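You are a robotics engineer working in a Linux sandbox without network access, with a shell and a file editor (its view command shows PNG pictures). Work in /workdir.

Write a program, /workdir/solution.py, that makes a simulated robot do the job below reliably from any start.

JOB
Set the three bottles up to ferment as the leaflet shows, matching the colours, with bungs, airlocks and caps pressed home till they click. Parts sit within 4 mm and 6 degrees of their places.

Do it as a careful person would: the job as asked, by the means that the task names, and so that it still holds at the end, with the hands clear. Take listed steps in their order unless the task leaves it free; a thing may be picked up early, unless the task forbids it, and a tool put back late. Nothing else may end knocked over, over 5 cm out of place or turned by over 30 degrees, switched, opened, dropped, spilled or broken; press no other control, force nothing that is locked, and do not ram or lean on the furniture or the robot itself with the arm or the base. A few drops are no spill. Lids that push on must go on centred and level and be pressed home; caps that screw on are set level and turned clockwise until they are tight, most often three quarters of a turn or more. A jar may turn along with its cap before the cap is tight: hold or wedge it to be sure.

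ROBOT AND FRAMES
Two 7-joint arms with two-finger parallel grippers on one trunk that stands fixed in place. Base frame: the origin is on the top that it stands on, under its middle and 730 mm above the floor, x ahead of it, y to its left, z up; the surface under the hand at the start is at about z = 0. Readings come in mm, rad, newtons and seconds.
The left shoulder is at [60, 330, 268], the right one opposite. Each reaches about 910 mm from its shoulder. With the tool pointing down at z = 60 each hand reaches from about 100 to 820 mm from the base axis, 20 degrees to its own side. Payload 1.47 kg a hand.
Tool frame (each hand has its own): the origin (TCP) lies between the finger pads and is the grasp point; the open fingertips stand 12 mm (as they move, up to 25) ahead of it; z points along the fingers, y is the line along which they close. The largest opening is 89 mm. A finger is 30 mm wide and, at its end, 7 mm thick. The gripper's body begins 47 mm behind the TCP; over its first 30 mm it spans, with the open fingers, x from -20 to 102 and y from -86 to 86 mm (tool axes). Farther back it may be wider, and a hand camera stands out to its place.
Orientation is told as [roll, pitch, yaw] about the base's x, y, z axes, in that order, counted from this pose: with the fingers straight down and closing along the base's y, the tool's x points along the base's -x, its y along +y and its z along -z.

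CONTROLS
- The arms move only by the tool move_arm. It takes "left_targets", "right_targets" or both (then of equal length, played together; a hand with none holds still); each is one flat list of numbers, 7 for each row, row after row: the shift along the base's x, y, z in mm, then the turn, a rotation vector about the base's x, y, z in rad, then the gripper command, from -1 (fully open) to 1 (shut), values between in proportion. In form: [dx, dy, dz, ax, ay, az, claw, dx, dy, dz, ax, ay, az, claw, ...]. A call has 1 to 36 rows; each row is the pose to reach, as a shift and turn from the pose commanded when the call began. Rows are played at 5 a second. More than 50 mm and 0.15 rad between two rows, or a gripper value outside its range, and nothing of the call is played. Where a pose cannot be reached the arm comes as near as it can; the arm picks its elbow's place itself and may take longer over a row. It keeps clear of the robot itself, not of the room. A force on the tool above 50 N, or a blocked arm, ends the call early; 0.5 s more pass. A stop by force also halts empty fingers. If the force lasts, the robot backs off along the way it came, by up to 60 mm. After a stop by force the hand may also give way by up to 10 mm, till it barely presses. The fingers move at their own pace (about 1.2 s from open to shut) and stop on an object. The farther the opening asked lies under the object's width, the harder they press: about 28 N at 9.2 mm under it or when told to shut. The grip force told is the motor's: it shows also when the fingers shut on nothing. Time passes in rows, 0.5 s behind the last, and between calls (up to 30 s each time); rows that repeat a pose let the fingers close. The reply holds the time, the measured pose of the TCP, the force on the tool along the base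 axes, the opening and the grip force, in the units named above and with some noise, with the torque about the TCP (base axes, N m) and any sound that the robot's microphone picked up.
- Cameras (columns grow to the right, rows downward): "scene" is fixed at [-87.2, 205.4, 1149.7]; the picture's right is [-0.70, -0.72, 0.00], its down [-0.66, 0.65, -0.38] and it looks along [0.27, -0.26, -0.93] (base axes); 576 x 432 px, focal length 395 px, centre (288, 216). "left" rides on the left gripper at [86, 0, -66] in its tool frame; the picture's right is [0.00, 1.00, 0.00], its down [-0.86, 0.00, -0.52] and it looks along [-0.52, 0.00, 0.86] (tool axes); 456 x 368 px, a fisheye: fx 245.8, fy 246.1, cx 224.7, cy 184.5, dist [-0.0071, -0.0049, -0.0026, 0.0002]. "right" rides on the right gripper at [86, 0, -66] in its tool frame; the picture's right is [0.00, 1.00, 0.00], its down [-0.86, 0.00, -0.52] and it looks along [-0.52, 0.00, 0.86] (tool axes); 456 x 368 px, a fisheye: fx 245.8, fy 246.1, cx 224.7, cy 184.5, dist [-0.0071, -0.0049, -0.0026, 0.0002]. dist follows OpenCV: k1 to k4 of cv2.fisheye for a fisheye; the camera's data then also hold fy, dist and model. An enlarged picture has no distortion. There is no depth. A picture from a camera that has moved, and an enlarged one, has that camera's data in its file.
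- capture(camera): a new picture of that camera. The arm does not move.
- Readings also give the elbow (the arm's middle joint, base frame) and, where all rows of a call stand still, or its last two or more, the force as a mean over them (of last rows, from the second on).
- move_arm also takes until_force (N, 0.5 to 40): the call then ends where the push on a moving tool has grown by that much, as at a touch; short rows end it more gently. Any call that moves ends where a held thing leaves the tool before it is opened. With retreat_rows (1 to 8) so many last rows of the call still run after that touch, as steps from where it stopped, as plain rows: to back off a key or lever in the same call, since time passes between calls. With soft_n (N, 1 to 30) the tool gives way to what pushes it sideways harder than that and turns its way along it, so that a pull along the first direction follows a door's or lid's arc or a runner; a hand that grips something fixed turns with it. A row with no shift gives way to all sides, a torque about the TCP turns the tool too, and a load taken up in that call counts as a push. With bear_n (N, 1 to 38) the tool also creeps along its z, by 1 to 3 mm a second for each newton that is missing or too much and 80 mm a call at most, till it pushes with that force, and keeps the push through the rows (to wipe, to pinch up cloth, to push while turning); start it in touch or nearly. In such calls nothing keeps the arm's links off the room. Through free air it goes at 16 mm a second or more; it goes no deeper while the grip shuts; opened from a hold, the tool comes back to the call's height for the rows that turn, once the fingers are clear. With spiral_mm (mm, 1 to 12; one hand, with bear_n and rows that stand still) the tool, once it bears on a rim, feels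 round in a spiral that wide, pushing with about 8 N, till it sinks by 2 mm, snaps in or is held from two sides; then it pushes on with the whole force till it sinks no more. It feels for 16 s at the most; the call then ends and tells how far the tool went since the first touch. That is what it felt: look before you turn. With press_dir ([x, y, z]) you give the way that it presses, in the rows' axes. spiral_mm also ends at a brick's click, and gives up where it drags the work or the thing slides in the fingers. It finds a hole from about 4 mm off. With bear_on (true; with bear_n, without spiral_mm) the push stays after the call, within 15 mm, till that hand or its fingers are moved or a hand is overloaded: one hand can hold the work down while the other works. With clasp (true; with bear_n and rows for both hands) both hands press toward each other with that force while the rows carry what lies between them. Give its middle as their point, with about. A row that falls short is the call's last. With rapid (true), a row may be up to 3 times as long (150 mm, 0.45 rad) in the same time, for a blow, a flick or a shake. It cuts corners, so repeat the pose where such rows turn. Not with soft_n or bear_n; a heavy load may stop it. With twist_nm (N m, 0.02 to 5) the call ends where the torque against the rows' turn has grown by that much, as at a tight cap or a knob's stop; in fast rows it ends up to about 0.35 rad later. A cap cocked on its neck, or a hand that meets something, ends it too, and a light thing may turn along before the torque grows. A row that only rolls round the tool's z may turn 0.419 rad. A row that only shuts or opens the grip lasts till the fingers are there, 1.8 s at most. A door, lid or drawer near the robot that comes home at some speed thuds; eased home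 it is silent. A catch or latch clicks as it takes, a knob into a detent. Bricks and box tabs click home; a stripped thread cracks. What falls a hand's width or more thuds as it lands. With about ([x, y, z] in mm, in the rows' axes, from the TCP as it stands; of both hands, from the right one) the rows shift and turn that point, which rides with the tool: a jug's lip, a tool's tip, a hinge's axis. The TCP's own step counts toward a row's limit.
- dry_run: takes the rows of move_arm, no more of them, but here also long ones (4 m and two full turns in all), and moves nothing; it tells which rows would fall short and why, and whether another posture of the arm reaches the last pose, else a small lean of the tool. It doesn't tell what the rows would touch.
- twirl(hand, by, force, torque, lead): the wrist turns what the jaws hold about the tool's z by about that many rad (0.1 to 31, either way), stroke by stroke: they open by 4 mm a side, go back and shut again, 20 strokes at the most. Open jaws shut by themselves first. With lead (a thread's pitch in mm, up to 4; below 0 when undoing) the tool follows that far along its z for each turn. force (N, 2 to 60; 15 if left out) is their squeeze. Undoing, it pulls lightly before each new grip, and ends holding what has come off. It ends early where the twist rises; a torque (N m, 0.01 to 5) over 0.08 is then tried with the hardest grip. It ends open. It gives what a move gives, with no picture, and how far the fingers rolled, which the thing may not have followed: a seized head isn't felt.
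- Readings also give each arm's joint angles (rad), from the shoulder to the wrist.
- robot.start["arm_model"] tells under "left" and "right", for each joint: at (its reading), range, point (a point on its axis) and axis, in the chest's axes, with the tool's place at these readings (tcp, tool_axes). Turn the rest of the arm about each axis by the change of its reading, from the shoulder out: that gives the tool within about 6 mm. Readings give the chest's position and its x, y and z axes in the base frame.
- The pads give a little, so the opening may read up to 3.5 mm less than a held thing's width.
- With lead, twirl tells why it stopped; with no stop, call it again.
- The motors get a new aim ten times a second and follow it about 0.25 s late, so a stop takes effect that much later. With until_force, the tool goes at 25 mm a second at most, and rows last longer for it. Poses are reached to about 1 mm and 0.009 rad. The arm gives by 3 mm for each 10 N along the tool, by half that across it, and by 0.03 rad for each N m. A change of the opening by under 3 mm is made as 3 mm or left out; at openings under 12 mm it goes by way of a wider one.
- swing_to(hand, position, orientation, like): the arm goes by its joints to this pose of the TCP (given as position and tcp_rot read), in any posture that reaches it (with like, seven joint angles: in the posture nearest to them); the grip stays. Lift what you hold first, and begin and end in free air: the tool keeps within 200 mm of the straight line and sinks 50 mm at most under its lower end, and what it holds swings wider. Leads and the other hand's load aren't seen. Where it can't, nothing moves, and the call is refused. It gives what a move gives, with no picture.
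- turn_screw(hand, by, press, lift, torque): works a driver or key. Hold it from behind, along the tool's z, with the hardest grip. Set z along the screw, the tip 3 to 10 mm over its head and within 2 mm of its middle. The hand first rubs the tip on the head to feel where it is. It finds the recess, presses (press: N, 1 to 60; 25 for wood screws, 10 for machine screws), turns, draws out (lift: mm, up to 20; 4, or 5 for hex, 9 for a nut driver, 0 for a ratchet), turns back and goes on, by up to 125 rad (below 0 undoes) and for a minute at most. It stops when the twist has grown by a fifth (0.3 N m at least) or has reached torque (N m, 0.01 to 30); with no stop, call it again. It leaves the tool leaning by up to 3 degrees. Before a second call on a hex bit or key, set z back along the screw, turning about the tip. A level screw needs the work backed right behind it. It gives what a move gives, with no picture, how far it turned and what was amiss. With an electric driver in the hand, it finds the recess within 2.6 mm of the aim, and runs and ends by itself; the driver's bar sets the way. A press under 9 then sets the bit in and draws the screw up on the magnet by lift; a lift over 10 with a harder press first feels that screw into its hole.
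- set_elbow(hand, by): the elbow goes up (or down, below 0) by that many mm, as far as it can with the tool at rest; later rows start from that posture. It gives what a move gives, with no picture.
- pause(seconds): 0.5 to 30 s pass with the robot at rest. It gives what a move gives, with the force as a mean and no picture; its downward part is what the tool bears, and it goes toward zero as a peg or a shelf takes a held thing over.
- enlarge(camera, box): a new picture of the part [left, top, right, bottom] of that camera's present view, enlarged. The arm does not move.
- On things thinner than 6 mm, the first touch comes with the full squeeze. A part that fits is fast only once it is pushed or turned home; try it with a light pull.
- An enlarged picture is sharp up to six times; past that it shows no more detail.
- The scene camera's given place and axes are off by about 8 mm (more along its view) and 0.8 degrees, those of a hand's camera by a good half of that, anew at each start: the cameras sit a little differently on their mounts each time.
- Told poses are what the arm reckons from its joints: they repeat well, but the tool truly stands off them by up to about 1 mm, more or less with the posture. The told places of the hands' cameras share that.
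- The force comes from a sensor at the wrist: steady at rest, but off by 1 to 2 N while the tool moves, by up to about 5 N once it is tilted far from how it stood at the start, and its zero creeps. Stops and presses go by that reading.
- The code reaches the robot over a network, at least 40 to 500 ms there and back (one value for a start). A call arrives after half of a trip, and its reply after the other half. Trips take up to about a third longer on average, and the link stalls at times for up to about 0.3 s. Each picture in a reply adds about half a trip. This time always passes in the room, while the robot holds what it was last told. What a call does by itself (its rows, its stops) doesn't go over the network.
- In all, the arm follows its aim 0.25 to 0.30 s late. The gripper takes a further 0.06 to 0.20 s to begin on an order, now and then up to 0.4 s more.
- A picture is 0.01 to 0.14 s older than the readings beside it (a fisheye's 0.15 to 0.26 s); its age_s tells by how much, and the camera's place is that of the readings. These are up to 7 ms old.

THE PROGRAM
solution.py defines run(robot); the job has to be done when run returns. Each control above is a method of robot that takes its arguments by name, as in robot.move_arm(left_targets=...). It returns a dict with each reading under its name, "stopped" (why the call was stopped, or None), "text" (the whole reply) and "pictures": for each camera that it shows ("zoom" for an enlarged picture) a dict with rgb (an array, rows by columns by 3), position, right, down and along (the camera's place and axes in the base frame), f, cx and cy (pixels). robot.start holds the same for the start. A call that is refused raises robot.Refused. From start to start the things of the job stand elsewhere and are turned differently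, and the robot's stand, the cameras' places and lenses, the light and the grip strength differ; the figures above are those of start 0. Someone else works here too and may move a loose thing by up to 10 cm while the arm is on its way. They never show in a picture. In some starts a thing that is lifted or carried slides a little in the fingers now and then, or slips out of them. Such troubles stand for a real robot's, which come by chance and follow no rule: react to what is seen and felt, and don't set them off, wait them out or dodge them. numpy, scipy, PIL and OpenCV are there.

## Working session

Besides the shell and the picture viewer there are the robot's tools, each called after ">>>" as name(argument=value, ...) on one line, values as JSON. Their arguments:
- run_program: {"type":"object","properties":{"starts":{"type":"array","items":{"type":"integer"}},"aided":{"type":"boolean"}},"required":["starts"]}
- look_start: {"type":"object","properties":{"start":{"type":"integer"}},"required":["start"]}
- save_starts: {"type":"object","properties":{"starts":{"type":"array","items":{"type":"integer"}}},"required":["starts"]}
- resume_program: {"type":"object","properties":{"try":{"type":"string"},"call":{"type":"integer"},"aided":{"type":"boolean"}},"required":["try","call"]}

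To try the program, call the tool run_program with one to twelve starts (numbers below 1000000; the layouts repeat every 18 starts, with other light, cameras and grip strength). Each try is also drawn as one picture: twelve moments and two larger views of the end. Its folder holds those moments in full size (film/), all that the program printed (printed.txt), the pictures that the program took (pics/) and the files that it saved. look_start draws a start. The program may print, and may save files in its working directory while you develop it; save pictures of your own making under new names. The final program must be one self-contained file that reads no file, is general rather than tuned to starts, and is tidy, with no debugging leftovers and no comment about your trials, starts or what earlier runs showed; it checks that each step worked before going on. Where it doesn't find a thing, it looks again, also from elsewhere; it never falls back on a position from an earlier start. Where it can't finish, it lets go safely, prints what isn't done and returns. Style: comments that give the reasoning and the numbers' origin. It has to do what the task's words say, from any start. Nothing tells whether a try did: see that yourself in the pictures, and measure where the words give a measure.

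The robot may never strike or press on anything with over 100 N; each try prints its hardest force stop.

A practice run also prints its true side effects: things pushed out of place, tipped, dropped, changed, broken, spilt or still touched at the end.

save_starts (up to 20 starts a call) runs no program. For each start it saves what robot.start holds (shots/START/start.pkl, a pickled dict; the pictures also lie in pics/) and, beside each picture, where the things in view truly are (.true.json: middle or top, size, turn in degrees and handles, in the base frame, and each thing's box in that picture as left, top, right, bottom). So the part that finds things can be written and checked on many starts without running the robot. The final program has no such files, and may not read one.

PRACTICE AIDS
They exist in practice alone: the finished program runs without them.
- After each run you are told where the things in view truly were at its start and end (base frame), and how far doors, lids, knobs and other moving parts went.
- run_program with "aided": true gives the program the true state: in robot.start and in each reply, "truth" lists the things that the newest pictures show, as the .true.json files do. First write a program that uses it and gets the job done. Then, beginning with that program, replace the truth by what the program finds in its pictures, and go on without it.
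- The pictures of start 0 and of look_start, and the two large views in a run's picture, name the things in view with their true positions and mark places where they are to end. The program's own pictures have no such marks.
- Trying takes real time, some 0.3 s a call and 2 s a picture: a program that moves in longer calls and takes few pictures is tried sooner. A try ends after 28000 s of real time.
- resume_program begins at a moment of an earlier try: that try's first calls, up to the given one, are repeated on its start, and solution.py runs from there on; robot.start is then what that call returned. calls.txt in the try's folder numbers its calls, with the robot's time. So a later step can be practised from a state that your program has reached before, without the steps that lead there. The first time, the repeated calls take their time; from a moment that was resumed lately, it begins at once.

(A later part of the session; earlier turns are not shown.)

```bash
cd /workdir/runs/017_start1 && ls; cat printed.txt | head -60; awk -F'[][]' '$2>=235 && $2<=400' log.txt | cut -c1-230
```

```text
calls.txt
film
film.png
log.txt
ov
pics
printed.txt
solution.py
put the gooseberry bottle in its place
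put the cider bottle in its place
put the plum bottle in its place
put the yellow bung in its place
put the green bung in its place
put the purple bung in its place
the airlock does not go into its place; looking again
put the airlock in its place
swing_to was refused: it found no way there; nothing moved; looking again
the airlock does not go into its place; looking again
swing_to was refused: it found no way there; nothing moved; looking again
swing_to was refused: it found no way there; nothing moved; looking again
swing_to was refused: it found no way there; nothing moved; looking again
[235] L move [ 0.   0.  75.2] rot 0.0 uf=None t=309.0 at [397.  207.3 269.9] w=46.9 g=0.1 F=[-0.8, 0.6, -0.4]  
[236] L move [0. 0. 0.] rot 0.0 uf=None t=310.6 at [397.  207.3 269.9] w=13.9 g=0.0 F=[-1.0, 0.3, -0.3]  
[237] L swing to [391.2 205.2 252. ] t=311.8 at [391.6 205.8 251.5] w=13.9 g=0.0 F=[-0.2, -0.2, -0.2]  
[238] L move [ -0.   0. -36.] rot 0.0 uf=None t=312.8 at [391.4 205.  216. ] w=13.9 g=0.1 F=[0.0, 0.0, 0.3]  
[239] L move [  0.   0. -40.] rot 0.0 uf=22 t=315.2 at [392.9 204.6 210.5] w=13.9 g=0.1 F=[-0.1, 0.3, -0.4] STOP stopped in row 9 (left hand): the force on the tool changed by as much as was asked; the commanded pose now li HEARD 
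[240] L move [ 0.   0.  41.5] rot 0.0 uf=None t=316.6 at [391.  205.4 251.5] w=13.9 g=0.1 F=[0.0, -0.2, -0.2]  
[240] == press 5s None
[240] == next_move 18s right airlock [ 437.7 -376.8   17. ] -> 1 [390.8 100.2 201.5] cost 8.8 head/tilt [array([-121.,   44.]), array([-30., -45.])] contact 60 hc 0.0
[241] R move [0. 0. 0.] rot 0.0 uf=None t=336.2 at [ 264.9 -473.4  479.2] w=40.3 g=0.1 F=[0.2, 0.0, -0.1]  
[242] L swing to [358.5 436.6 350.5] t=337.8 at [358.4 437.  350.4] w=13.9 g=0.0 F=[-0.1, -0.1, -0.1]  
[243] L swing to [200.  572.4 450. ] t=339.4 at [199.6 572.8 450.1] w=13.9 g=0.1 F=[0.1, -0.2, 0.0]  
[244] R swing to [ 455.1 -347.8  126.2] t=343.2 at [ 454.7 -347.7  125.6] w=40.3 g=0.1 F=[0.3, 0.1, 0.0]  
[245] R move [0. 0. 0.] rot 0.0 uf=None t=344.0 at [ 454.7 -347.9  126. ] w=40.3 g=0.0 F=[0.2, 0.2, 0.0]  
[246]   FIT review thermometer sup 0.74 d=[-1.4 -2.1 -0. ] dang=0.0 o=[ 381.4 -342.3   11.7] tilt=0.0 | vs thermometer [ 0.4 -1.3 -0.8] tilt 0
[246]   FIT review airlock sup 0.88 d=[-2.6 -1.5 -4.5] dang=3.5 o=[ 415.8 -411.5   14.3] tilt=92.7 | vs airlock [-0.9 -0.2 -3.5] tilt 90
[247] R move [ -2.8  -0.7 -58.9] rot 3.5 uf=None t=345.6 at [ 452.2 -348.4   67.1] w=40.3 g=0.1 F=[0.4, 0.2, 0.0]  
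[248]   FIT fetch airlock sup 0.89 d=[0.  0.2 2.7] dang=2.2 o=[ 416.  -411.4   15.5] tilt=90.5 | vs airlock [-0.9 -0.  -0.8] tilt 90
[249] R move [ -0.3  -0.1 -40. ] rot 2.2 uf=6 t=348.0 at [ 451.9 -348.5   27.4] w=40.3 g=0.1 F=[0.0, -0.2, 1.9]  
[250] R move [0. 0. 0.] rot 0.0 uf=None t=349.4 at [ 452.3 -348.    28.3] w=32.0 g=23.8 F=[0.1, 0.6, 2.3]  
[251] R move [ 0.   0.  98.9] rot 0.0 uf=None t=351.3 at [ 451.8 -349.   126.2] w=32.0 g=24.6 F=[0.3, 0.4, -0.2]  
[252]   FIT measure_load airlock sup 0.88 d=[-0.3  0.2  1.6] dang=0.0 o=[ 415.5 -412.5  115.1] tilt=90.6 | vs airlock [-0.6 -1.   0.7] tilt 90
[252] == fetch 19s True
[253] R swing to [ 487.2 -138.3  226.6] t=353.3 at [ 487.5 -137.8  226.2] w=32.0 g=24.2 F=[0.1, 0.2, -0.3]  
[254] R swing to [401.5  94.  327.2] t=355.1 at [401.6  94.4 327.3] w=32.0 g=24.3 F=[0.6, 0.2, -0.2]  
[255] R move [0. 0. 0.] rot 0.0 uf=None t=356.0 at [401.4  94.2 327.1] w=32.0 g=24.3 F=[0.5, 0.3, -0.3]  
[256]   FIT measure_load airlock sup 0.45 d=[-1.7 -0.4  1.7] dang=3.7 o=[391.4  98.1 255.9] tilt=3.8 | vs airlock [-0.8 -1.7  1.3] tilt 0
[256]   FIT measure_seat yellow bung sup 0.77 d=[-0.6 -0.4 -0.3] dang=0.0 o=[390.3  99.9 153.7] tilt=0.0 | vs yellow bung [ 0.3 -0.1 -0.3] tilt 0
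[257] R move [  2.9  -0.5 -60.7] rot 3.8 uf=None t=358.0 at [404.3  93.5 266.1] w=32.0 g=23.1 F=[0.2, 0.7, -0.1]  
[258]   FIT measure_load airlock sup 0.42 d=[-0.3  0.3 -0.3] dang=1.3 o=[391.   99.5 195.4] tilt=1.5 | vs airlock [-0.9 -1.   0.9] tilt 4
[258]   FIT measure_seat yellow bung sup 0.83 d=[-0.1 -0.1 -0.3] dang=0.0 o=[390.2  99.8 153.7] tilt=0.0 | vs yellow bung [ 0.2 -0.2 -0.3] tilt 0
[259] R move [ 0.8 -0.5 -7.8] rot 1.5 uf=None t=359.2 at [404.8  92.9 259.1] w=32.0 g=24.6 F=[0.2, 0.4, 0.1]  
[260] R move [  0.    0.  -29.9] rot 0.0 uf=5 t=360.6 at [405.4  92.7 254.9] w=32.0 g=24.4 F=[0.6, -0.2, 0.8] STOP stopped in row 4 (right hand): the force on the tool changed by as much as was asked; the commanded pose now l 
[261] R move [ 0.   0.1 11.3] rot 0.0 uf=None t=361.8 at [405.1  92.6 266.3] w=32.0 g=24.7 F=[0.2, 0.5, 0.2]  
[262]   FIT measure_load airlock sup 0.38 d=[ 1.8 -1.  -3.4] dang=1.5 o=[392.5  98.1 192.7] tilt=1.2 | vs airlock [ 0.8 -2.5 -2.8] tilt 6
[262]   FIT measure_seat yellow bung sup 0.90 d=[-0.5  0.2 -0.4] dang=0.0 o=[389.6 100.  153.6] tilt=0.0 | vs yellow bung [-0.4  0.  -0.4] tilt 0
[263] R move [-0.2  0.4 -8.1] rot 0.0 uf=None t=363.0 at [404.6  93.4 257.7] w=32.0 g=24.2 F=[0.3, 0.4, -0.1]  
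[264] R move [  0.    0.  -28.5] rot 0.0 uf=5 t=364.4 at [404.6  93.7 255.2] w=32.0 g=24.4 F=[0.2, -0.4, 0.9] STOP stopped in row 4 (right hand): the force on the tool changed by as much as was asked; the commanded pose now l 
[265] R move [ 0.3 -0.7 11. ] rot 0.0 uf=None t=365.6 at [404.8  92.4 265.8] w=32.0 g=24.3 F=[0.0, 0.4, -0.2]  
[266]   FIT measure_load airlock sup 0.33 d=[ 2.1 -1.  -1.8] dang=1.0 o=[392.2  98.1 193.8] tilt=0.7 | vs airlock [ 0.8 -2.7 -0.7] tilt 6
[266]   FIT measure_seat yellow bung sup 0.89 d=[-0.1  0.1 -0.5] dang=0.0 o=[389.6 100.2 153.5] tilt=0.0 | vs yellow bung [-0.4  0.2 -0.5] tilt 0
[267] R move [ 2.5  0.8 -7.6] rot 0.0 uf=None t=366.8 at [407.7  93.2 258.1] w=32.0 g=24.3 F=[0.6, 0.4, -0.3]  
[268] R move [  0.    0.  -28.9] rot 0.0 uf=5 t=368.2 at [408.1  93.3 254.9] w=32.0 g=23.9 F=[0.8, 0.0, 0.8] STOP stopped in row 4 (right hand): the force on the tool changed by as much as was asked; the commanded pose now l 
[269] R move [-3.3 -0.1 11.3] rot 0.0 uf=None t=369.4 at [404.5  93.4 266.5] w=32.0 g=23.7 F=[0.4, 0.2, 0.1]  
[270]   FIT measure_load airlock sup 0.45 d=[-0.4  0.  -0.1] dang=0.7 o=[389.2 100.2 196.2] tilt=0.4 | vs airlock [-1.  -0.6  0.7] tilt 6
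[270]   FIT measure_seat yellow bung sup 0.89 d=[-0.  -0.1 -0.5] dang=0.0 o=[389.6 100.1 153.5] tilt=0.0 | vs yellow bung [-0.4  0.1 -0.5] tilt 0
[271] R move [-1.4  1.6 -8.2] rot 0.0 uf=None t=370.6 at [403.1  95.  258.1] w=32.0 g=24.4 F=[0.7, 0.4, -0.3]  
[272] R move [  0.    0.  -28.8] rot 0.0 uf=5 t=371.9 at [403.4  94.8 255.5] w=32.0 g=24.2 F=[0.6, -0.1, 0.9] STOP stopped in row 4 (right hand): the force on the tool changed by as much as was asked; the commanded pose now l 
[273] R move [ 1.5 -1.5 10.8] rot 0.0 uf=None t=373.2 at [404.7  93.2 266. ] w=32.0 g=24.5 F=[0.3, 0.4, -0.3]  
[274]   FIT measure_load airlock sup 0.34 d=[ 2.1 -1.4 -1.5] dang=0.9 o=[392.   98.3 194.2] tilt=1.3 | vs airlock [ 0.3 -2.2 -0.3] tilt 5
[274]   FIT measure_seat yellow bung sup 0.90 d=[-0.1 -0.2 -0.5] dang=0.0 o=[389.5  99.9 153.5] tilt=0.0 | vs yellow bung [-0.5 -0.1 -0.5] tilt 0
[275] R move [ 0.4 -2.5 -7.7] rot 0.0 uf=None t=374.4 at [405.4  91.  258.3] w=32.0 g=24.3 F=[0.4, 0.3, -0.4]  
[276] R move [  0.   0. -29.] rot 0.0 uf=5 t=375.9 at [406.   90.8 253.2] w=32.0 g=24.3 F=[0.6, 0.2, 0.2] STOP stopped in row 5 (right hand): the force on the tool changed by as much as was asked; the commanded pose now l 
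[277] R move [-1.3  2.5 13.1] rot 0.0 uf=None t=377.1 at [403.7  92.8 266.3] w=32.0 g=23.9 F=[0.0, 0.2, -0.4]  
[278]   FIT measure_load airlock sup 0.31 d=[ 0.5 -0.  -2.8] dang=0.4 o=[389.1  99.4 193.2] tilt=0.8 | vs airlock [-0.3 -1.2 -2.3] tilt 5
[278]   FIT measure_seat yellow bung sup 0.90 d=[ 0.   0.1 -0.4] dang=0.0 o=[389.5 100.  153.6] tilt=0.0 | vs yellow bung [-0.5 -0.  -0.4] tilt 0
[279] R move [ 2.7  2.4 -8. ] rot 0.0 uf=None t=378.3 at [406.5  95.5 259.2] w=32.0 g=24.0 F=[0.3, 0.4, -0.3]  
[280] R move [  0.    0.  -29.9] rot 0.0 uf=5 t=379.7 at [407.   95.3 255.4] w=32.0 g=23.8 F=[0.4, -0.2, 0.6] STOP stopped in row 4 (right hand): the force on the tool changed by as much as was asked; the commanded pose now l 
[281] R move [-2.1 -2.  10.9] rot 0.0 uf=None t=380.9 at [404.5  94.3 266.3] w=32.0 g=24.4 F=[0.3, 0.4, -0.1]  
[282]   FIT measure_load airlock sup 0.47 d=[-0.1  0.  -0. ] dang=0.3 o=[389.1 100.8 195.9] tilt=0.7 | vs airlock [-1.1 -0.7  0.4] tilt 5
[282]   FIT measure_seat yellow bung sup 0.89 d=[ 0.   0.1 -0.3] dang=0.0 o=[389.5 100.1 153.7] tilt=0.0 | vs yellow bung [-0.5  0.1 -0.3] tilt 0
[283] R move [-1.6 -2.  -8.1] rot 0.7 uf=None t=382.1 at [402.2  92.  258.2] w=32.0 g=24.5 F=[0.8, 0.5, 0.0]  
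[284] R move [0.7 0.6 0. ] rot 0.0 uf=None t=383.2 at [403.3  92.9 258.2] w=32.0 g=24.1 F=[0.3, 0.8, 0.0]  
[285] R move [  0.   0. -29.] rot 0.0 uf=5 t=384.6 at [403.4  92.7 254.9] w=32.0 g=24.7 F=[0.4, -0.2, 0.7] STOP stopped in row 4 (right hand): the force on the tool changed by as much as was asked; the commanded pose now l 
[286] R move [ 1.9  0.4 11.3] rot 0.0 uf=None t=385.8 at [405.  93. 266.] w=32.0 g=24.2 F=[0.4, 0.3, 0.1]  
[287]   FIT measure_load airlock sup 0.44 d=[ 0.5 -0.1  0.1] dang=0.4 o=[389.9  99.8 195.9] tilt=0.6 | vs airlock [-1.3 -0.9  0.4] tilt 6
[287]   FIT measure_seat yellow bung sup 0.89 d=[-0.  -0.  -0.3] dang=0.0 o=[389.5 100.  153.7] tilt=0.0 | vs yellow bung [-0.5  0.  -0.3] tilt 0
[288] R move [ 3.8 -2.4 -7.9] rot 0.0 uf=None t=387.0 at [408.6  90.7 258.3] w=32.0 g=24.1 F=[0.5, 0.4, -0.1]  
[289] R move [  0.    0.  -29.2] rot 0.0 uf=5 t=388.5 at [408.7  90.6 253.4] w=32.0 g=24.1 F=[0.3, -0.2, -0.2] STOP stopped in row 4 (right hand): the force on the tool changed by as much as was asked; the commanded pose now l 
[290] R move [-4.   2.8 12.7] rot 0.0 uf=None t=389.7 at [404.6  93.6 266.4] w=32.0 g=23.8 F=[0.2, 0.3, -0.4]  
[291]   FIT measure_load airlock sup 0.44 d=[ 0.1 -0.  -0.1] dang=0.2 o=[389.7 100.2 196.2] tilt=0.8 | vs airlock [-0.6 -1.3  0.7] tilt 6
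[291]   FIT measure_seat yellow bung sup 0.90 d=[ 0.2 -0.1 -0.5] dang=0.0 o=[389.7  99.9 153.5] tilt=0.0 | vs yellow bung [-0.3 -0.1 -0.5] tilt 0
[292] R move [-0.8  3.7 -8.4] rot 0.8 uf=None t=390.9 at [404.   97.  257.7] w=32.0 g=24.1 F=[0.5, 0.0, -0.2]  
[293] R move [  0.    0.  -28.7] rot 0.0 uf=5 t=392.3 at [404.1  96.8 254.9] w=32.0 g=23.9 F=[0.4, -0.2, 0.5] STOP stopped in row 4 (right hand): the force on the tool changed by as much as was asked; the commanded pose now l 
[294] R move [ 1.3 -4.4 11.1] rot 0.0 uf=None t=393.5 at [405.6  92.5 265.5] w=32.0 g=24.5 F=[0.2, 0.0, -0.1]  
[295]   FIT measure_load airlock sup 0.51 d=[-0.5  0.1 -0.1] dang=0.4 o=[389.2 100.2 195.4] tilt=0.5 | vs airlock [-1.5 -0.9  0.9] tilt 7
[295]   FIT measure_seat yellow bung sup 0.90 d=[ 0.1 -0.1 -0.6] dang=0.0 o=[389.8  99.9 153.4] tilt=0.0 | vs yellow bung [-0.2 -0.1 -0.6] tilt 0
[296] R move [-1.6 -4.8 -7.4] rot 0.0 uf=None t=394.7 at [403.5  87.8 258.8] w=32.0 g=24.8 F=[0.7, 0.1, -0.1]  
[297] R move [  0.    0.  -29.7] rot 0.0 uf=5 t=396.1 at [404.   88.2 254.7] w=32.0 g=24.5 F=[0.5, 0.2, 0.9] STOP stopped in row 4 (right hand): the force on the tool changed by as much as was asked; the commanded pose now l 
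[298] R move [ 2.3  4.  11.4] rot 0.0 uf=None t=397.4 at [406.6  92.2 266.4] w=32.0 g=24.4 F=[0.1, 0.2, 0.1]  
[299]   FIT measure_load airlock sup 0.50 d=[-0.5  0.1  0. ] dang=0.3 o=[389.8  99.8 196.3] tilt=0.4 | vs airlock [-1.9 -1.1  0.8] tilt 7
[299]   FIT measure_seat yellow bung sup 0.88 d=[-0.1 -0.1 -0.4] dang=0.0 o=[389.8  99.8 153.6] tilt=0.0 | vs yellow bung [-0.2 -0.2 -0.4] tilt 0
[300] R move [ 4.6  1.7 -8.3] rot 0.0 uf=None t=398.5 at [410.6  94.1 257.6] w=32.0 g=23.8 F=[0.4, 0.3, 0.1]  
[301] R move [  0.    0.  -28.5] rot 0.0 uf=5 t=399.9 at [410.5  93.9 254.8] w=32.0 g=24.2 F=[0.3, -0.1, 0.8] STOP stopped in row 4 (right hand): the force on the tool changed by as much as was asked; the commanded pose now l 
[302] R move [-4.  -1.7 11.3] rot 0.0 uf=None t=401.1 at [406.9  91.6 266.3] w=32.0 g=23.9 F=[0.0, 0.2, 0.1]  
[303]   FIT measure_load airlock sup 0.49 d=[-0.1  0.3  0.1] dang=0.1 o=[390.   99.5 196.3] tilt=0.4 | vs airlock [-1.8 -1.4  0.8] tilt 7
[303]   FIT measure_seat yellow bung sup 0.90 d=[-0.4  0.2 -0.4] dang=0.0 o=[389.4 100.  153.6] tilt=0.0 | vs yellow bung [-0.6  0.  -0.4] tilt 0
[304] R move [-5.2  2.4 -8.3] rot 0.0 uf=None t=402.3 at [401.2  94.5 257.6] w=32.0 g=24.4 F=[0.7, 0.2, 0.3]  
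[305] R move [  0.    0.  -28.6] rot 0.0 uf=5 t=403.7 at [401.8  94.7 255. ] w=32.0 g=24.0 F=[0.2, 0.5, 0.5] STOP stopped in row 4 (right hand): the force on the tool changed by as much as was asked; the commanded pose now l 
[305] MISHAP in insert the airlock does not go into its place
[306] L move [0. 0. 0.] rot 0.0 uf=None t=405.5 at [200.2 572.  449.7] w=88.8 g=0.0 F=[-0.1, -0.2, 0.4]  
[307] R move [ 0.   0.  72.2] rot 0.0 uf=None t=407.1 at [401.3  94.3 327.2] w=32.0 g=24.2 F=[0.2, 0.3, 0.1]  
[308] R swing to [ 488.3 -136.7  226.7] t=409.2 at [ 488.3 -137.1  226.9] w=32.0 g=24.3 F=[0.5, 0.0, -0.3]  
[309] R swing to [ 455.1 -347.8  126.2] t=411.2 at [ 455.1 -347.8  126.3] w=32.0 g=24.4 F=[0.5, 0.3, 0.0]  
[310] R move [0. 0. 0.] rot 0.0 uf=None t=412.0 at [ 455.  -347.9  126.2] w=32.0 g=24.3 F=[0.5, 0.2, 0.0]  
[311]   FIT measure_load airlock sup 0.87 d=[ 0.7 -1.5 -0.1] dang=0.7 o=[ 417.4 -409.7  115. ] tilt=96.0 | vs airlock [ 0.3  0.  -2.1] tilt 89
[312] R move [ -3.7  -2.  -57.6] rot 5.7 uf=None t=413.4 at [ 451.4 -349.6   68.1] w=32.0 g=23.8 F=[0.5, 0.4, -0.3]  
[313] R move [  0.4  -0.5 -39. ] rot 0.0 uf=4 t=416.2 at [ 451.4 -349.9   33.2] w=32.0 g=24.2 F=[0.4, 0.1, 1.4] STOP stopped in row 10 (right hand): the force on the tool changed by as much as was asked; the commanded pose now  
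[314] R move [0. 0. 0.] rot 0.0 uf=None t=417.4 at [ 451.4 -349.9   33.2] w=40.9 g=0.0 F=[0.7, 0.0, 0.1]  
[315] R move [ 0.  0. 93.] rot 0.0 uf=None t=419.3 at [ 451.9 -349.9  126.3] w=40.9 g=0.0 F=[0.8, 0.2, 0.4]  
[315] == set_down 9s None
[316] R move [0. 0. 0.] rot 0.0 uf=None t=420.9 at [ 452.  -350.   126.2] w=88.4 g=0.1 F=[0.6, 0.0, 0.4]  
[317] R swing to [ 264.6 -473.5  480. ] t=424.6 at [ 264.9 -473.3  480.3] w=88.4 g=0.0 F=[0.2, 0.2, -0.3]  
[318] L swing to [360.7 439.2 419.6] t=427.0 at [360.8 439.5 419.4] w=88.8 g=0.1 F=[0.4, -0.3, 0.4]  
[319] L swing to [398.3 206.7 389.8] t=428.6 at [397.8 206.5 390.5] w=88.8 g=0.1 F=[1.0, -0.5, 0.5]  
[320] L swing to [260.  -16.5 360. ] t=430.3 at [259.5 -15.7 360.2] w=88.8 g=0.2 F=[0.5, -0.3, 0.2]  
[321] L move [0. 0. 0.] rot 0.0 uf=None t=431.1 at [260.  -15.4 360.2] w=88.8 g=0.0 F=[0.6, -0.3, 0.1]  
[323] L swing to [368.2 186.2 370. ] t=433.6 at [368.2 185.3 369.8] w=88.8 g=0.0 F=[1.5, -0.6, 0.4]  
[324] L move [0. 0. 0.] rot 0.0 uf=None t=434.4 at [368.2 185.1 369.9] w=88.8 g=0.0 F=[1.4, -0.6, 0.5]  
[326] L swing to [398.7 359.5 370. ] t=435.9 at [398.8 359.3 369.8] w=88.8 g=0.0 F=[2.2, -1.3, 0.5]  
[327] L move [0. 0. 0.] rot 0.0 uf=None t=436.8 at [398.9 358.8 369.7] w=88.8 g=0.0 F=[2.1, -1.0, 0.4]  
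[329] L swing to [385.  387.2 370. ] t=438.4 at [385.4 386.6 370.1] w=88.8 g=0.0 F=[0.2, -0.1, 0.0]  
[330] L move [0. 0. 0.] rot 0.0 uf=None t=439.2 at [385.4 386.5 370. ] w=88.8 g=0.0 F=[0.0, -0.1, 0.0]  
[332] L swing to [370.1 217.  370. ] t=441.6 at [369.9 217.7 369.6] w=88.8 g=0.1 F=[0.0, 0.1, -0.1]  
[333] L move [0. 0. 0.] rot 0.0 uf=None t=442.4 at [369.8 217.9 369.7] w=88.8 g=0.0 F=[0.3, -0.3, 0.1]  
[335] L swing to [260.8  43.2 370. ] t=444.2 at [260.5  43.7 369.8] w=88.8 g=0.0 F=[0.2, -0.2, 0.3]  
[336] L move [0. 0. 0.] rot 0.0 uf=None t=445.0 at [260.5  43.8 369.8] w=88.8 g=0.1 F=[0.2, 0.1, 0.2]  
[338] L swing to [402.  284.7 369.8] t=447.7 at [401.7 284.6 370.3] w=88.8 g=0.1 F=[1.1, -0.5, 0.2]  
[339] L swing to [320.5 548.4 370. ] t=449.4 at [320.  548.1 369.8] w=88.8 g=0.0 F=[1.2, -0.7, 0.8]  
[340] L move [0. 0. 0.] rot 0.0 uf=None t=450.2 at [320.4 547.7 369.8] w=88.8 g=0.0 F=[1.2, -0.6, 0.8]  
[342] L swing to [249.3 600.2 370. ] t=451.9 at [249.5 599.5 370.3] w=88.8 g=0.1 F=[0.2, -0.3, 0.1]  
[343] L move [0. 0. 0.] rot 0.0 uf=None t=452.7 at [249.5 599.4 370.1] w=88.8 g=0.1 F=[0.2, -0.3, -0.1]  
[345] L swing to [200.  572.4 450. ] t=454.1 at [200.5 571.6 449.8] w=88.8 g=0.0 F=[-0.1, -0.1, -0.1]  
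[346] R swing to [ 377.1 -260.1  419.7] t=455.8 at [ 376.9 -259.9  419.8] w=88.4 g=0.0 F=[0.5, 0.0, 0.0]  
[347] R swing to [259.8  16.3 360. ] t=457.6 at [259.6  16.9 359.6] w=88.4 g=0.0 F=[-0.2, 0.0, -0.1]  
[348] R move [0. 0. 0.] rot 0.0 uf=None t=458.4 at [259.8  16.1 359.4] w=88.4 g=0.0 F=[0.1, -0.1, -0.2]  
[350] R swing to [ 367.9 -186.4  370. ] t=460.2 at [ 368.4 -186.8  370.3] w=88.4 g=0.1 F=[0.0, 0.0, -0.1]  
[351] R move [0. 0. 0.] rot 0.0 uf=None t=461.0 at [ 368.3 -186.3  370.3] w=88.4 g=0.2 F=[0.3, -0.2, -0.2]  
[353] R swing to [ 398.5 -359.8  370. ] t=462.6 at [ 398.  -360.1  369.9] w=88.4 g=0.0 F=[0.2, 0.0, -0.4]  
[354] R move [0. 0. 0.] rot 0.0 uf=None t=463.4 at [ 398.  -359.6  370.1] w=88.4 g=0.0 F=[0.3, 0.0, -0.4]  
[356] R swing to [ 384.8 -387.4  370. ] t=465.0 at [ 384.6 -387.   369.8] w=88.4 g=0.0 F=[0.1, -0.3, 0.1]  
[357] R move [0. 0. 0.] rot 0.0 uf=None t=465.9 at [ 384.5 -387.1  370. ] w=88.4 g=0.1 F=[0.0, 0.0, 0.3]  
[359] R swing to [ 369.9 -217.3  370. ] t=467.5 at [ 369.7 -217.1  369.9] w=88.4 g=0.0 F=[0.5, 0.0, -0.2]  
[360] R move [0. 0. 0.] rot 0.0 uf=None t=468.4 at [ 369.7 -217.1  369.8] w=88.4 g=0.0 F=[0.4, 0.1, -0.1]  
[362] R swing to [260.5 -43.4 370. ] t=470.2 at [260.6 -43.4 370. ] w=88.4 g=0.1 F=[0.6, 0.1, 0.2]  
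[363] R move [0. 0. 0.] rot 0.0 uf=None t=471.0 at [260.6 -43.5 369.9] w=88.4 g=0.0 F=[0.5, 0.0, 0.0]  
[364] == survey 45s float[502.4 161.6  23.5]/0 float[141.5 114.6  23.4]/0 float[321.2  98.1  23.4]/0 cap[ 208.8 -331.9    7.3]/0 cap[ 224.7 -227.8    7.3]/0 cap[ 482.5 -132.6    7.4]/0 thermometer[ 383.1 -339.3   83.2]/0 airlock[ 
[364] == next_move 19s right airlock [ 438.8 -373.9   16.9] -> 2 [391.5  -5.4 201.5] cost 8.9 head/tilt [array([-121.,   46.]), array([-15., -45.])] contact 60 hc 0.0
[365] R move [0. 0. 0.] rot 0.0 uf=None t=501.2 at [260.6 -43.5 369.8] w=41.2 g=0.1 F=[0.5, -0.1, 0.0]  
[366] L swing to [200.  572.4 450. ] t=502.0 at [200.3 571.8 449.7] w=88.8 g=0.1 F=[0.0, 0.0, -0.1]  
[367] R swing to [ 394.  -163.8  248. ] t=504.5 at [ 394.  -163.4  247.7] w=41.2 g=0.0 F=[0.3, 0.3, 0.3]  
[368] R swing to [ 456.4 -344.6  126. ] t=506.8 at [ 457.1 -345.3  126.4] w=41.2 g=0.0 F=[0.7, 0.1, 0.0]  
[369] R move [0. 0. 0.] rot 0.0 uf=None t=507.6 at [ 456.3 -345.   125.7] w=41.2 g=0.1 F=[0.3, 0.3, -0.1]  
[370]   FIT review thermometer sup 0.78 d=[-2.  -2.8  0. ] dang=0.0 o=[ 381.1 -342.1   11.7] tilt=0.0 | vs thermometer [ 0.1 -1.1 -0.8] tilt 0
[370]   FIT review airlock sup 0.88 d=[-3.1 -1.9 -2.7] dang=1.7 o=[ 416.6 -409.2   15.5] tilt=92.1 | vs airlock [-0.3 -0.8 -1.9] tilt 91
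[371] R move [ -3.7  -1.4 -57.3] rot 1.7 uf=None t=509.2 at [ 452.6 -345.9   68.3] w=41.2 g=0.2 F=[0.7, -0.1, 0.0]  
[372]   FIT fetch airlock sup 0.90 d=[0.2 0.2 2.3] dang=1.3 o=[ 416.9 -409.    17. ] tilt=90.8 | vs airlock [-0.2 -0.5  0.5] tilt 91
[373] R move [ -0.1   0.  -40.3] rot 1.3 uf=6 t=511.6 at [ 452.8 -346.    28.2] w=41.2 g=0.1 F=[1.1, 0.1, 0.0]  
[374] R move [0. 0. 0.] rot 0.0 uf=None t=513.1 at [ 452.7 -346.1   28.4] w=32.0 g=24.0 F=[0.9, 0.1, 0.0]  
[375] R move [ 0.   0.  97.6] rot 0.0 uf=None t=514.9 at [ 452.7 -346.   125.7] w=32.0 g=24.5 F=[0.6, 0.4, -0.4]  
[376]   FIT measure_load airlock sup 0.87 d=[-0.6 -0.2  0.4] dang=0.3 o=[ 416.5 -409.2  114.8] tilt=91.0 | vs airlock [-0.7 -0.7  1.2] tilt 91
[376] == fetch 22s True
[377] L swing to [200.  572.4 450. ] t=515.9 at [200.3 571.8 449.7] w=88.8 g=0.2 F=[0.0, -0.1, -0.1]  
[378] R swing to [403.4  -8.6 327.2] t=519.4 at [403.1  -8.3 326.9] w=31.4 g=22.7 F=[0.4, 0.6, -0.2]  
[379] R move [0. 0. 0.] rot 0.0 uf=None t=520.2 at [403.2  -8.5 326.8] w=31.4 g=22.6 F=[0.5, 0.8, -0.3]  
[380]   FIT measure_load airlock sup 0.74 d=[-1.2  1.  -0.3] dang=1.9 o=[389.4  -4.1 253.8] tilt=1.7 | vs airlock [-0.7  0.2 -0.7] tilt 2
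[380]   FIT measure_seat green bung sup 0.99 d=[-0.6  0.2 -0.4] dang=0.0 o=[390.9  -5.2 153.6] tilt=0.0 | vs green bung [-0.1  0.8 -0.4] tilt 0
[381] R move [ -0.3   0.2 -57.4] rot 1.7 uf=None t=522.0 at [403.3  -8.4 269.7] w=31.4 g=22.6 F=[0.7, 0.2, 0.3]  
[382]   FIT measure_load airlock sup 0.68 d=[-0.5 -0.2 -0.2] dang=0.6 o=[391.   -5.5 196.1] tilt=0.4 | vs airlock [-1.3 -0.4 -1.4] tilt 1
[382]   FIT measure_seat green bung sup 0.90 d=[-0.  -0.2 -0.3] dang=0.0 o=[390.8  -5.4 153.7] tilt=0.0 | vs green bung [-0.2  0.6 -0.3] tilt 0
[383] R move [-0.2  0.1 -8.1] rot 0.0 uf=None t=523.2 at [402.6  -8.6 261.8] w=31.4 g=22.8 F=[0.8, 0.3, -0.2]  
[384] R move [  0.    0.  -29.2] rot 0.0 uf=5 t=526.0 at [402.9  -8.4 235.8] w=31.4 g=22.7 F=[-0.2, 0.4, 0.6] STOP stopped in row 10 (right hand): the force on the tool changed by as much as was asked; the commanded pose now  
[384] == insert 11s None
[385] R move [0. 0. 0.] rot 0.0 uf=None t=527.2 at [402.9  -8.4 235.8] w=41.6 g=0.1 F=[0.1, 0.5, 0.1]  
[386] R move [ 0.   0.  91.4] rot 0.0 uf=None t=529.2 at [403.1  -8.4 327.3] w=41.6 g=0.1 F=[0.7, 0.1, 0.3]  
[387] R move [0. 0. 0.] rot 0.0 uf=None t=530.7 at [403.1  -8.4 327.2] w=13.5 g=0.1 F=[0.8, 0.1, 0.2]  
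[388] L swing to [200.  572.4 450. ] t=531.5 at [200.3 571.8 449.7] w=88.8 g=0.0 F=[0.3, -0.1, 0.1]  
[389] R swing to [390.8  -5.4 307. ] t=533.1 at [390.4  -5.3 306.4] w=13.5 g=0.1 F=[0.5, 0.1, -0.4]  
[390] R move [  0.   0. -36.] rot 0.0 uf=None t=534.1 at [390.7  -5.4 270.8] w=13.5 g=0.0 F=[0.2, 0.2, 0.0]  
[391] R move [  0.   0. -40.] rot 0.0 uf=22 t=536.8 at [391.8  -4.4 265.7] w=13.5 g=0.1 F=[-0.5, -0.8, 2.3] STOP stopped in row 10 (right hand): the force on the tool changed by as much as was asked; the commanded pose now  
[392] R move [-1.  -1.   5.3] rot 0.1 uf=None t=537.6 at [389.6  -6.1 270.1] w=13.5 g=0.0 F=[0.3, 0.1, 0.2]  
[393] R move [  0.   0. -40.] rot 0.0 uf=36 t=540.8 at [391.6  -4.9 264.7] w=13.2 g=0.1 F=[-0.7, -0.6, 2.0] STOP stopped in row 13 (right hand): the force on the tool passed its limit at 50 N (the readings are from after th HEARD 
[394] R move [ 0.   0.  42.3] rot 0.0 uf=None t=542.2 at [392.1  -4.4 306.8] w=13.5 g=0.1 F=[0.7, -0.1, 0.1]  
[394] == press 10s None
[394] == next_move 11s left airlock [187.   -3.7  16.1] -> 1 [389.4 100.  201.5] cost 10.0 head/tilt [array([-124.,   49.]), array([ 60., -45.])] contact 60 hc 1.0
[395] L move [0. 0. 0.] rot 0.0 uf=None t=555.0 at [200.3 571.7 449.6] w=41.2 g=0.1 F=[0.4, 0.0, -0.1]  
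[396] R swing to [ 416.1 -300.8  393.5] t=557.3 at [ 416.3 -300.4  393.9] w=13.5 g=0.2 F=[0.5, 0.0, -0.2]  
[397] R swing to [ 264.6 -473.5  480. ] t=559.7 at [ 264.9 -473.9  479.2] w=13.5 g=0.0 F=[0.3, 0.1, 0.0]  
[398] L swing to [344.7 423.3 341.6] t=562.4 at [344.5 423.5 342.3] w=41.2 g=0.2 F=[0.3, 0.0, 0.3]  
[399] L swing to [353.7 202.3 233.7] t=564.0 at [353.5 202.5 233.5] w=41.2 g=0.1 F=[0.6, -0.4, -0.1]  
[400] L swing to [203.3  20.8 125.8] t=565.6 at [202.5  21.4 125.8] w=41.2 g=0.0 F=[0.8, 0.0, -0.2]  
```

```bash
cd /workdir/runs/017_start1 && ls ov/*.jpg | tr '\n' ' '; cat /workdir/mont.py; cat /workdir/dl.py
```

```text
ov/115_fetch_bottle.jpg ov/122_e_load_bottle.jpg ov/122_e_seat_ring.jpg ov/124_e_load_bottle.jpg ov/124_e_seat_ring.jpg ov/134_fetch_bottle.jpg ov/140_e_load_bottle.jpg ov/140_e_seat_ring.jpg ov/142_e_load_bottle.jpg ov/142_e_seat_ring.jpg ov/152_fetch_bottle.jpg ov/158_e_load_bottle.jpg ov/158_e_seat_ring.jpg ov/160_e_load_bottle.jpg ov/160_e_seat_ring.jpg ov/171_fetch_bung.jpg ov/178_e_load_bung.jpg ov/178_e_seat_bottle.jpg ov/180_e_load_bung.jpg ov/180_e_seat_bottle.jpg ov/197_fetch_bung.jpg ov/204_e_load_bung.jpg ov/204_e_seat_bottle.jpg ov/206_e_load_bung.jpg ov/206_e_seat_bottle.jpg ov/223_fetch_bung.jpg ov/229_e_load_bung.jpg ov/229_e_seat_bottle.jpg ov/231_e_load_bung.jpg ov/231_e_seat_bottle.jpg ov/248_fetch_airlock.jpg ov/252_e_load_airlock.jpg ov/256_e_load_airlock.jpg ov/256_e_seat_bung.jpg ov/258_e_load_airlock.jpg ov/258_e_seat_bung.jpg ov/262_e_load_airlock.jpg ov/262_e_seat_bung.jpg ov/266_e_load_airlock.jpg ov/266_e_seat_bung.jpg ov/270_e_load_airlock.jpg ov/270_e_seat_bung.jpg ov/274_e_load_airlock.jpg ov/274_e_seat_bung.jpg ov/278_e_load_airlock.jpg ov/278_e_seat_bung.jpg ov/282_e_load_airlock.jpg ov/282_e_seat_bung.jpg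 ov/287_e_load_airlock.jpg ov/287_e_seat_bung.jpg ov/291_e_load_airlock.jpg ov/291_e_seat_bung.jpg ov/295_e_load_airlock.jpg ov/295_e_seat_bung.jpg ov/299_e_load_airlock.jpg ov/299_e_seat_bung.jpg ov/303_e_load_airlock.jpg ov/303_e_seat_bung.jpg ov/311_e_load_airlock.jpg ov/372_fetch_airlock.jpg ov/376_e_load_airlock.jpg ov/380_e_load_airlock.jpg ov/380_e_seat_bung.jpg ov/382_e_load_airlock.jpg ov/382_e_seat_bung.jpg ov/405_fetch_airlock.jpg ov/417_fetch_airlock.jpg ov/421_e_load_airlock.jpg ov/426_e_load_airlock.jpg ov/488_fetch_airlock.jpg ov/492_e_load_airlock.jpg ov/496_e_load_airlock.jpg ov/496_e_seat_bung.jpg ov/498_e_load_airlock.jpg ov/498_e_seat_bung.jpg ov/503_e_load_airlock.jpg ov/503_e_seat_bung.jpg ov/507_e_load_airlock.jpg ov/507_e_seat_bung.jpg ov/511_e_load_airlock.jpg ov/511_e_seat_bung.jpg ov/515_e_load_airlock.jpg ov/515_e_seat_bung.jpg ov/519_e_load_airlock.jpg ov/519_e_seat_bung.jpg ov/523_e_load_airlock.jpg ov/523_e_seat_bung.jpg ov/527_e_load_airlock.jpg ov/527_e_seat_bung.jpg ov/531_e_load_airlock.jpg ov/531_e_seat_bung.jpg ov/535_e_load_airlock.jpg ov/535_e_seat_bung.jpg ov/541_e_load_airlock.jpg ov/541_e_seat_bung.jpg ov/545_e_load_airlock.jpg ov/545_e_seat_bung.jpg ov/554_e_load_airlock.jpg ov/619_fetch_airlock.jpg ov/631_fetch_airlock.jpg ov/635_e_load_airlock.jpg ov/640_e_load_airlock.jpg ov/705_fetch_airlock.jpg ov/717_fetch_airlock.jpg ov/721_e_load_airlock.jpg ov/726_e_load_airlock.jpg ov/792_fetch_airlock.jpg ov/804_fetch_airlock.jpg ov/808_e_load_airlock.jpg ov/811_e_load_airlock.jpg import sys, cv2, numpy as np, glob, os
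def mont(files,out,cols=3,size=456):
    ims=[]
    for f in files:
        im=cv2.imread(f) if isinstance(f,str) else f
        s=size/max(im.shape[:2]); im=cv2.resize(im,None,fx=s,fy=s,interpolation=cv2.INTER_AREA if s<1 else cv2.INTER_CUBIC)
        c=np.zeros((size,size,3),np.uint8); c[:im.shape[0],:im.shape[1]]=im[:size,:size]
        if isinstance(f,str): cv2.putText(c,os.path.basename(f)[:-4],(3,14),0,0.5,(0,255,255),1)
        ims.append(c)
    while len(ims)%cols: ims.append(np.zeros_like(ims[0]))
    cv2.imwrite(out,np.vstack([np.hstack(ims[i:i+cols]) for i in range(0,len(ims),cols)]))
if __name__=='__main__':
    mont(sys.argv[4:],sys.argv[1],int(sys.argv[2]),int(sys.argv[3]))
import pickle,glob,sys,time
from prog import *
from mont import mont
np.set_printoptions(suppress=True,precision=2,linewidth=200)
def load(path):
    D=pickle.load(open(path+'/data.pkl','rb'))
    class R:
        start=D['start']; Refused=Exception
    j=Job(R); j.truth=D['truth']; j.views=[]; j.close={}
    for a in j.arms:
        a.mount=D['mount'][a.name]; a.grey=D['grey'][a.name]
        s,w,c=[[View(p,a,b) for p,b in vs] for vs in D['views'][a.name]]
        j.views+=s+w; j.close[a.name]=c; a.survey=s; a.cal=w
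    return j
def circles(v,balls,im,col=(0,255,255),k=1):
    for b in balls:
        d=np.linalg.norm(b[:3]-v.eye)
        if d<b[3]+5: continue
        u=v.project(b[:3]); cv2.circle(im,(int(u[0]*k),int(u[1]*k)),int(k*v.focal[0]*np.arcsin(b[3]/d)),col,1)
RUNS=sorted(glob.glob('/workdir/runs/01[456]_start*'),key=lambda p:int(p.split('start')[-1])%18)
def ortho(views,z,x0,x1,y0,y1,res,step=50,gain=110):
    X,Y=np.meshgrid(np.arange(x1,x0,-res),np.arange(y1,y0,-res),indexing='ij'); P=np.dstack([X,Y,0*X+z]); st=[]
    for v in views:
        u=v.project(P); c=sample(v.image,u); c[~(v.holds(u,3)&(u[...,1]<330 if v.bend else True))]=np.nan; c[c.max(-1)<0.3]=np.nan; st.append(c)
    return np.uint8(np.clip(np.nan_to_num(np.nanmedian(st,0))*gain,0,255))[...,::-1].copy()
import warnings; warnings.simplefilter('ignore')
```

```bash
cd /workdir/runs/017_start1/ov && python3 /workdir/mont.py /workdir/v/m.png 4 456 252_e_load_airlock.jpg 256_e_load_airlock.jpg 258_e_load_airlock.jpg 270_e_load_airlock.jpg 380_e_load_airlock.jpg 382_e_load_airlock.jpg 496_e_load_airlock.jpg 498_e_load_airlock.jpg; awk -F'[][]' '$2>=488 && $2<=510' ../log.txt | cut -c1-200
```

```text
[488]   FIT fetch airlock sup 0.96 d=[-0.  -0.1  1.2] dang=0.7 o=[478.  -83.3  16.8] tilt=91.1 | vs airlock [ 0.  -0.6  0.1] tilt 90
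[489] R move [ -0.1   0.1 -41.5] rot 0.7 uf=6 t=700.2 at [ 431.2 -138.6   28.6] w=40.9 g=0.0 F=[0.7, -0.4, -0.2]  
[490] R move [0. 0. 0.] rot 0.0 uf=None t=701.6 at [ 430.8 -138.4   28.1] w=32.0 g=23.1 F=[-0.3, 0.1, 1.1]  
[491] R move [ 0.   0.  98.5] rot 0.0 uf=None t=703.5 at [ 430.7 -139.1  126.4] w=32.0 g=22.5 F=[0.4, -0.3, -0.4]  
[492]   FIT measure_load airlock sup 0.99 d=[0.4 0.  0.9] dang=0.6 o=[478.3 -84.1 115.8] tilt=90.7 | vs airlock [ 0.2 -0.2  1.3] tilt 90
[492] == fetch 17s True
[493] R swing to [ 430.7 -139.9  330. ] t=706.1 at [ 430.9 -139.5  330. ] w=32.0 g=23.3 F=[0.3, 0.1, -0.7]  
[494] R swing to [380.6 108.9 327.1] t=708.7 at [380.4 109.8 326.6] w=32.0 g=22.0 F=[0.9, 0.0, -1.0]  
[495] R move [0. 0. 0.] rot 0.0 uf=None t=709.5 at [380.5 109.4 326.9] w=32.0 g=22.4 F=[0.6, 0.0, -0.4]  
[496]   FIT measure_load airlock sup 0.54 d=[ 0.6 -0.3  0. ] dang=2.6 o=[388.8 102.  254.4] tilt=2.0 | vs airlock [ 0.7  0.  -0.1] tilt 1
[496]   FIT measure_seat yellow bung sup 0.72 d=[ 0.4 -0.7  0. ] dang=0.0 o=[389.8  99.3 154. ] tilt=0.0 | vs yellow bung [-0.2 -0.7  0. ] tilt 0
[497] R move [ -0.8  -0.8 -58.9] rot 2.0 uf=None t=711.3 at [379.3 107.8 268. ] w=32.0 g=22.1 F=[0.8, 0.0, -0.8]  
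[498]   FIT measure_load airlock sup 0.50 d=[-1.9  2.  -0.6] dang=2.9 o=[385.9 101.6 195.5] tilt=2.8 | vs airlock [-1.6  2.4 -0.1] tilt 3
[498]   FIT measure_seat yellow bung sup 0.76 d=[-0.1  0.1  0.3] dang=0.0 o=[389.7  99.4 154.3] tilt=0.0 | vs yellow bung [-0.3 -0.6  0.3] tilt 0
[499] R move [ 1. -0. -8.] rot 2.8 uf=None t=712.5 at [380.9 108.3 260.5] w=32.0 g=22.4 F=[0.3, 0.1, -0.6]  
[500] R move [-0.6 -0.7 -0.5] rot 0.0 uf=None t=713.6 at [379.9 107.6 260.2] w=32.0 g=22.4 F=[0.4, -0.2, -0.4]  
[501] R move [  0.    0.  -29.2] rot 0.0 uf=5 t=715.0 at [379.9 108.  255.6] w=32.0 g=22.5 F=[0.8, -0.4, 0.5] STOP stopped in row 4 (right hand): the force on the tool changed by as much as was asked;
[502] R move [ 0.4 -0.4 12.4] rot 0.0 uf=None t=716.2 at [380.5 106.5 268.2] w=32.0 g=22.1 F=[0.5, 0.1, -0.1]  
[503]   FIT measure_load airlock sup 0.43 d=[-0.5  0.5 -0.8] dang=0.2 o=[389.3  98.7 195.4] tilt=0.2 | vs airlock [-1.6  2.6 -1.1] tilt 6
[503]   FIT measure_seat yellow bung sup 0.81 d=[ 0.1 -0.2  0.1] dang=0.0 o=[389.9  99.2 154.1] tilt=0.0 | vs yellow bung [-0.1 -0.8  0.1] tilt 0
[504] R move [ 0.6  0.4 -7.4] rot 0.0 uf=None t=717.4 at [381.4 107.2 260.8] w=32.0 g=22.2 F=[0.9, 0.0, -0.3]  
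[505] R move [  0.   0. -29.] rot 0.0 uf=5 t=718.9 at [381.4 107.5 255.5] w=32.0 g=22.6 F=[0.5, 0.0, 0.0] STOP stopped in row 4 (right hand): the force on the tool changed by as much as was asked; the
[506] R move [-0.4 -0.6 13.3] rot 0.0 uf=None t=720.1 at [380.7 106.8 268.8] w=32.0 g=22.4 F=[0.4, -0.3, -0.5]  
[507]   FIT measure_load airlock sup 0.45 d=[-1.1  1.2 -1.7] dang=3.3 o=[386.7 101.7 194.4] tilt=3.5 | vs airlock [-3.5  4.2 -3.2] tilt 6
[507]   FIT measure_seat yellow bung sup 0.82 d=[0.1 0.1 0. ] dang=0.0 o=[390.   99.3 154. ] tilt=0.0 | vs yellow bung [-0.  -0.7  0. ] tilt 0
[508] R move [ 2.3  0.5 -7. ] rot 3.5 uf=None t=721.3 at [383.  108.2 262.2] w=32.0 g=22.3 F=[0.9, 0.2, -0.4]  
[509] R move [  0.    0.  -29.4] rot 0.0 uf=5 t=723.0 at [383.8 107.6 254.4] w=32.0 g=22.1 F=[0.8, 0.1, 0.2] STOP stopped in row 5 (right hand): the force on the tool changed by as much as was asked; 
[510] R move [-3.3  0.  15.4] rot 0.0 uf=None t=724.2 at [379.9 107.4 269.9] w=32.0 g=22.8 F=[0.9, -0.1, -0.5]  
```

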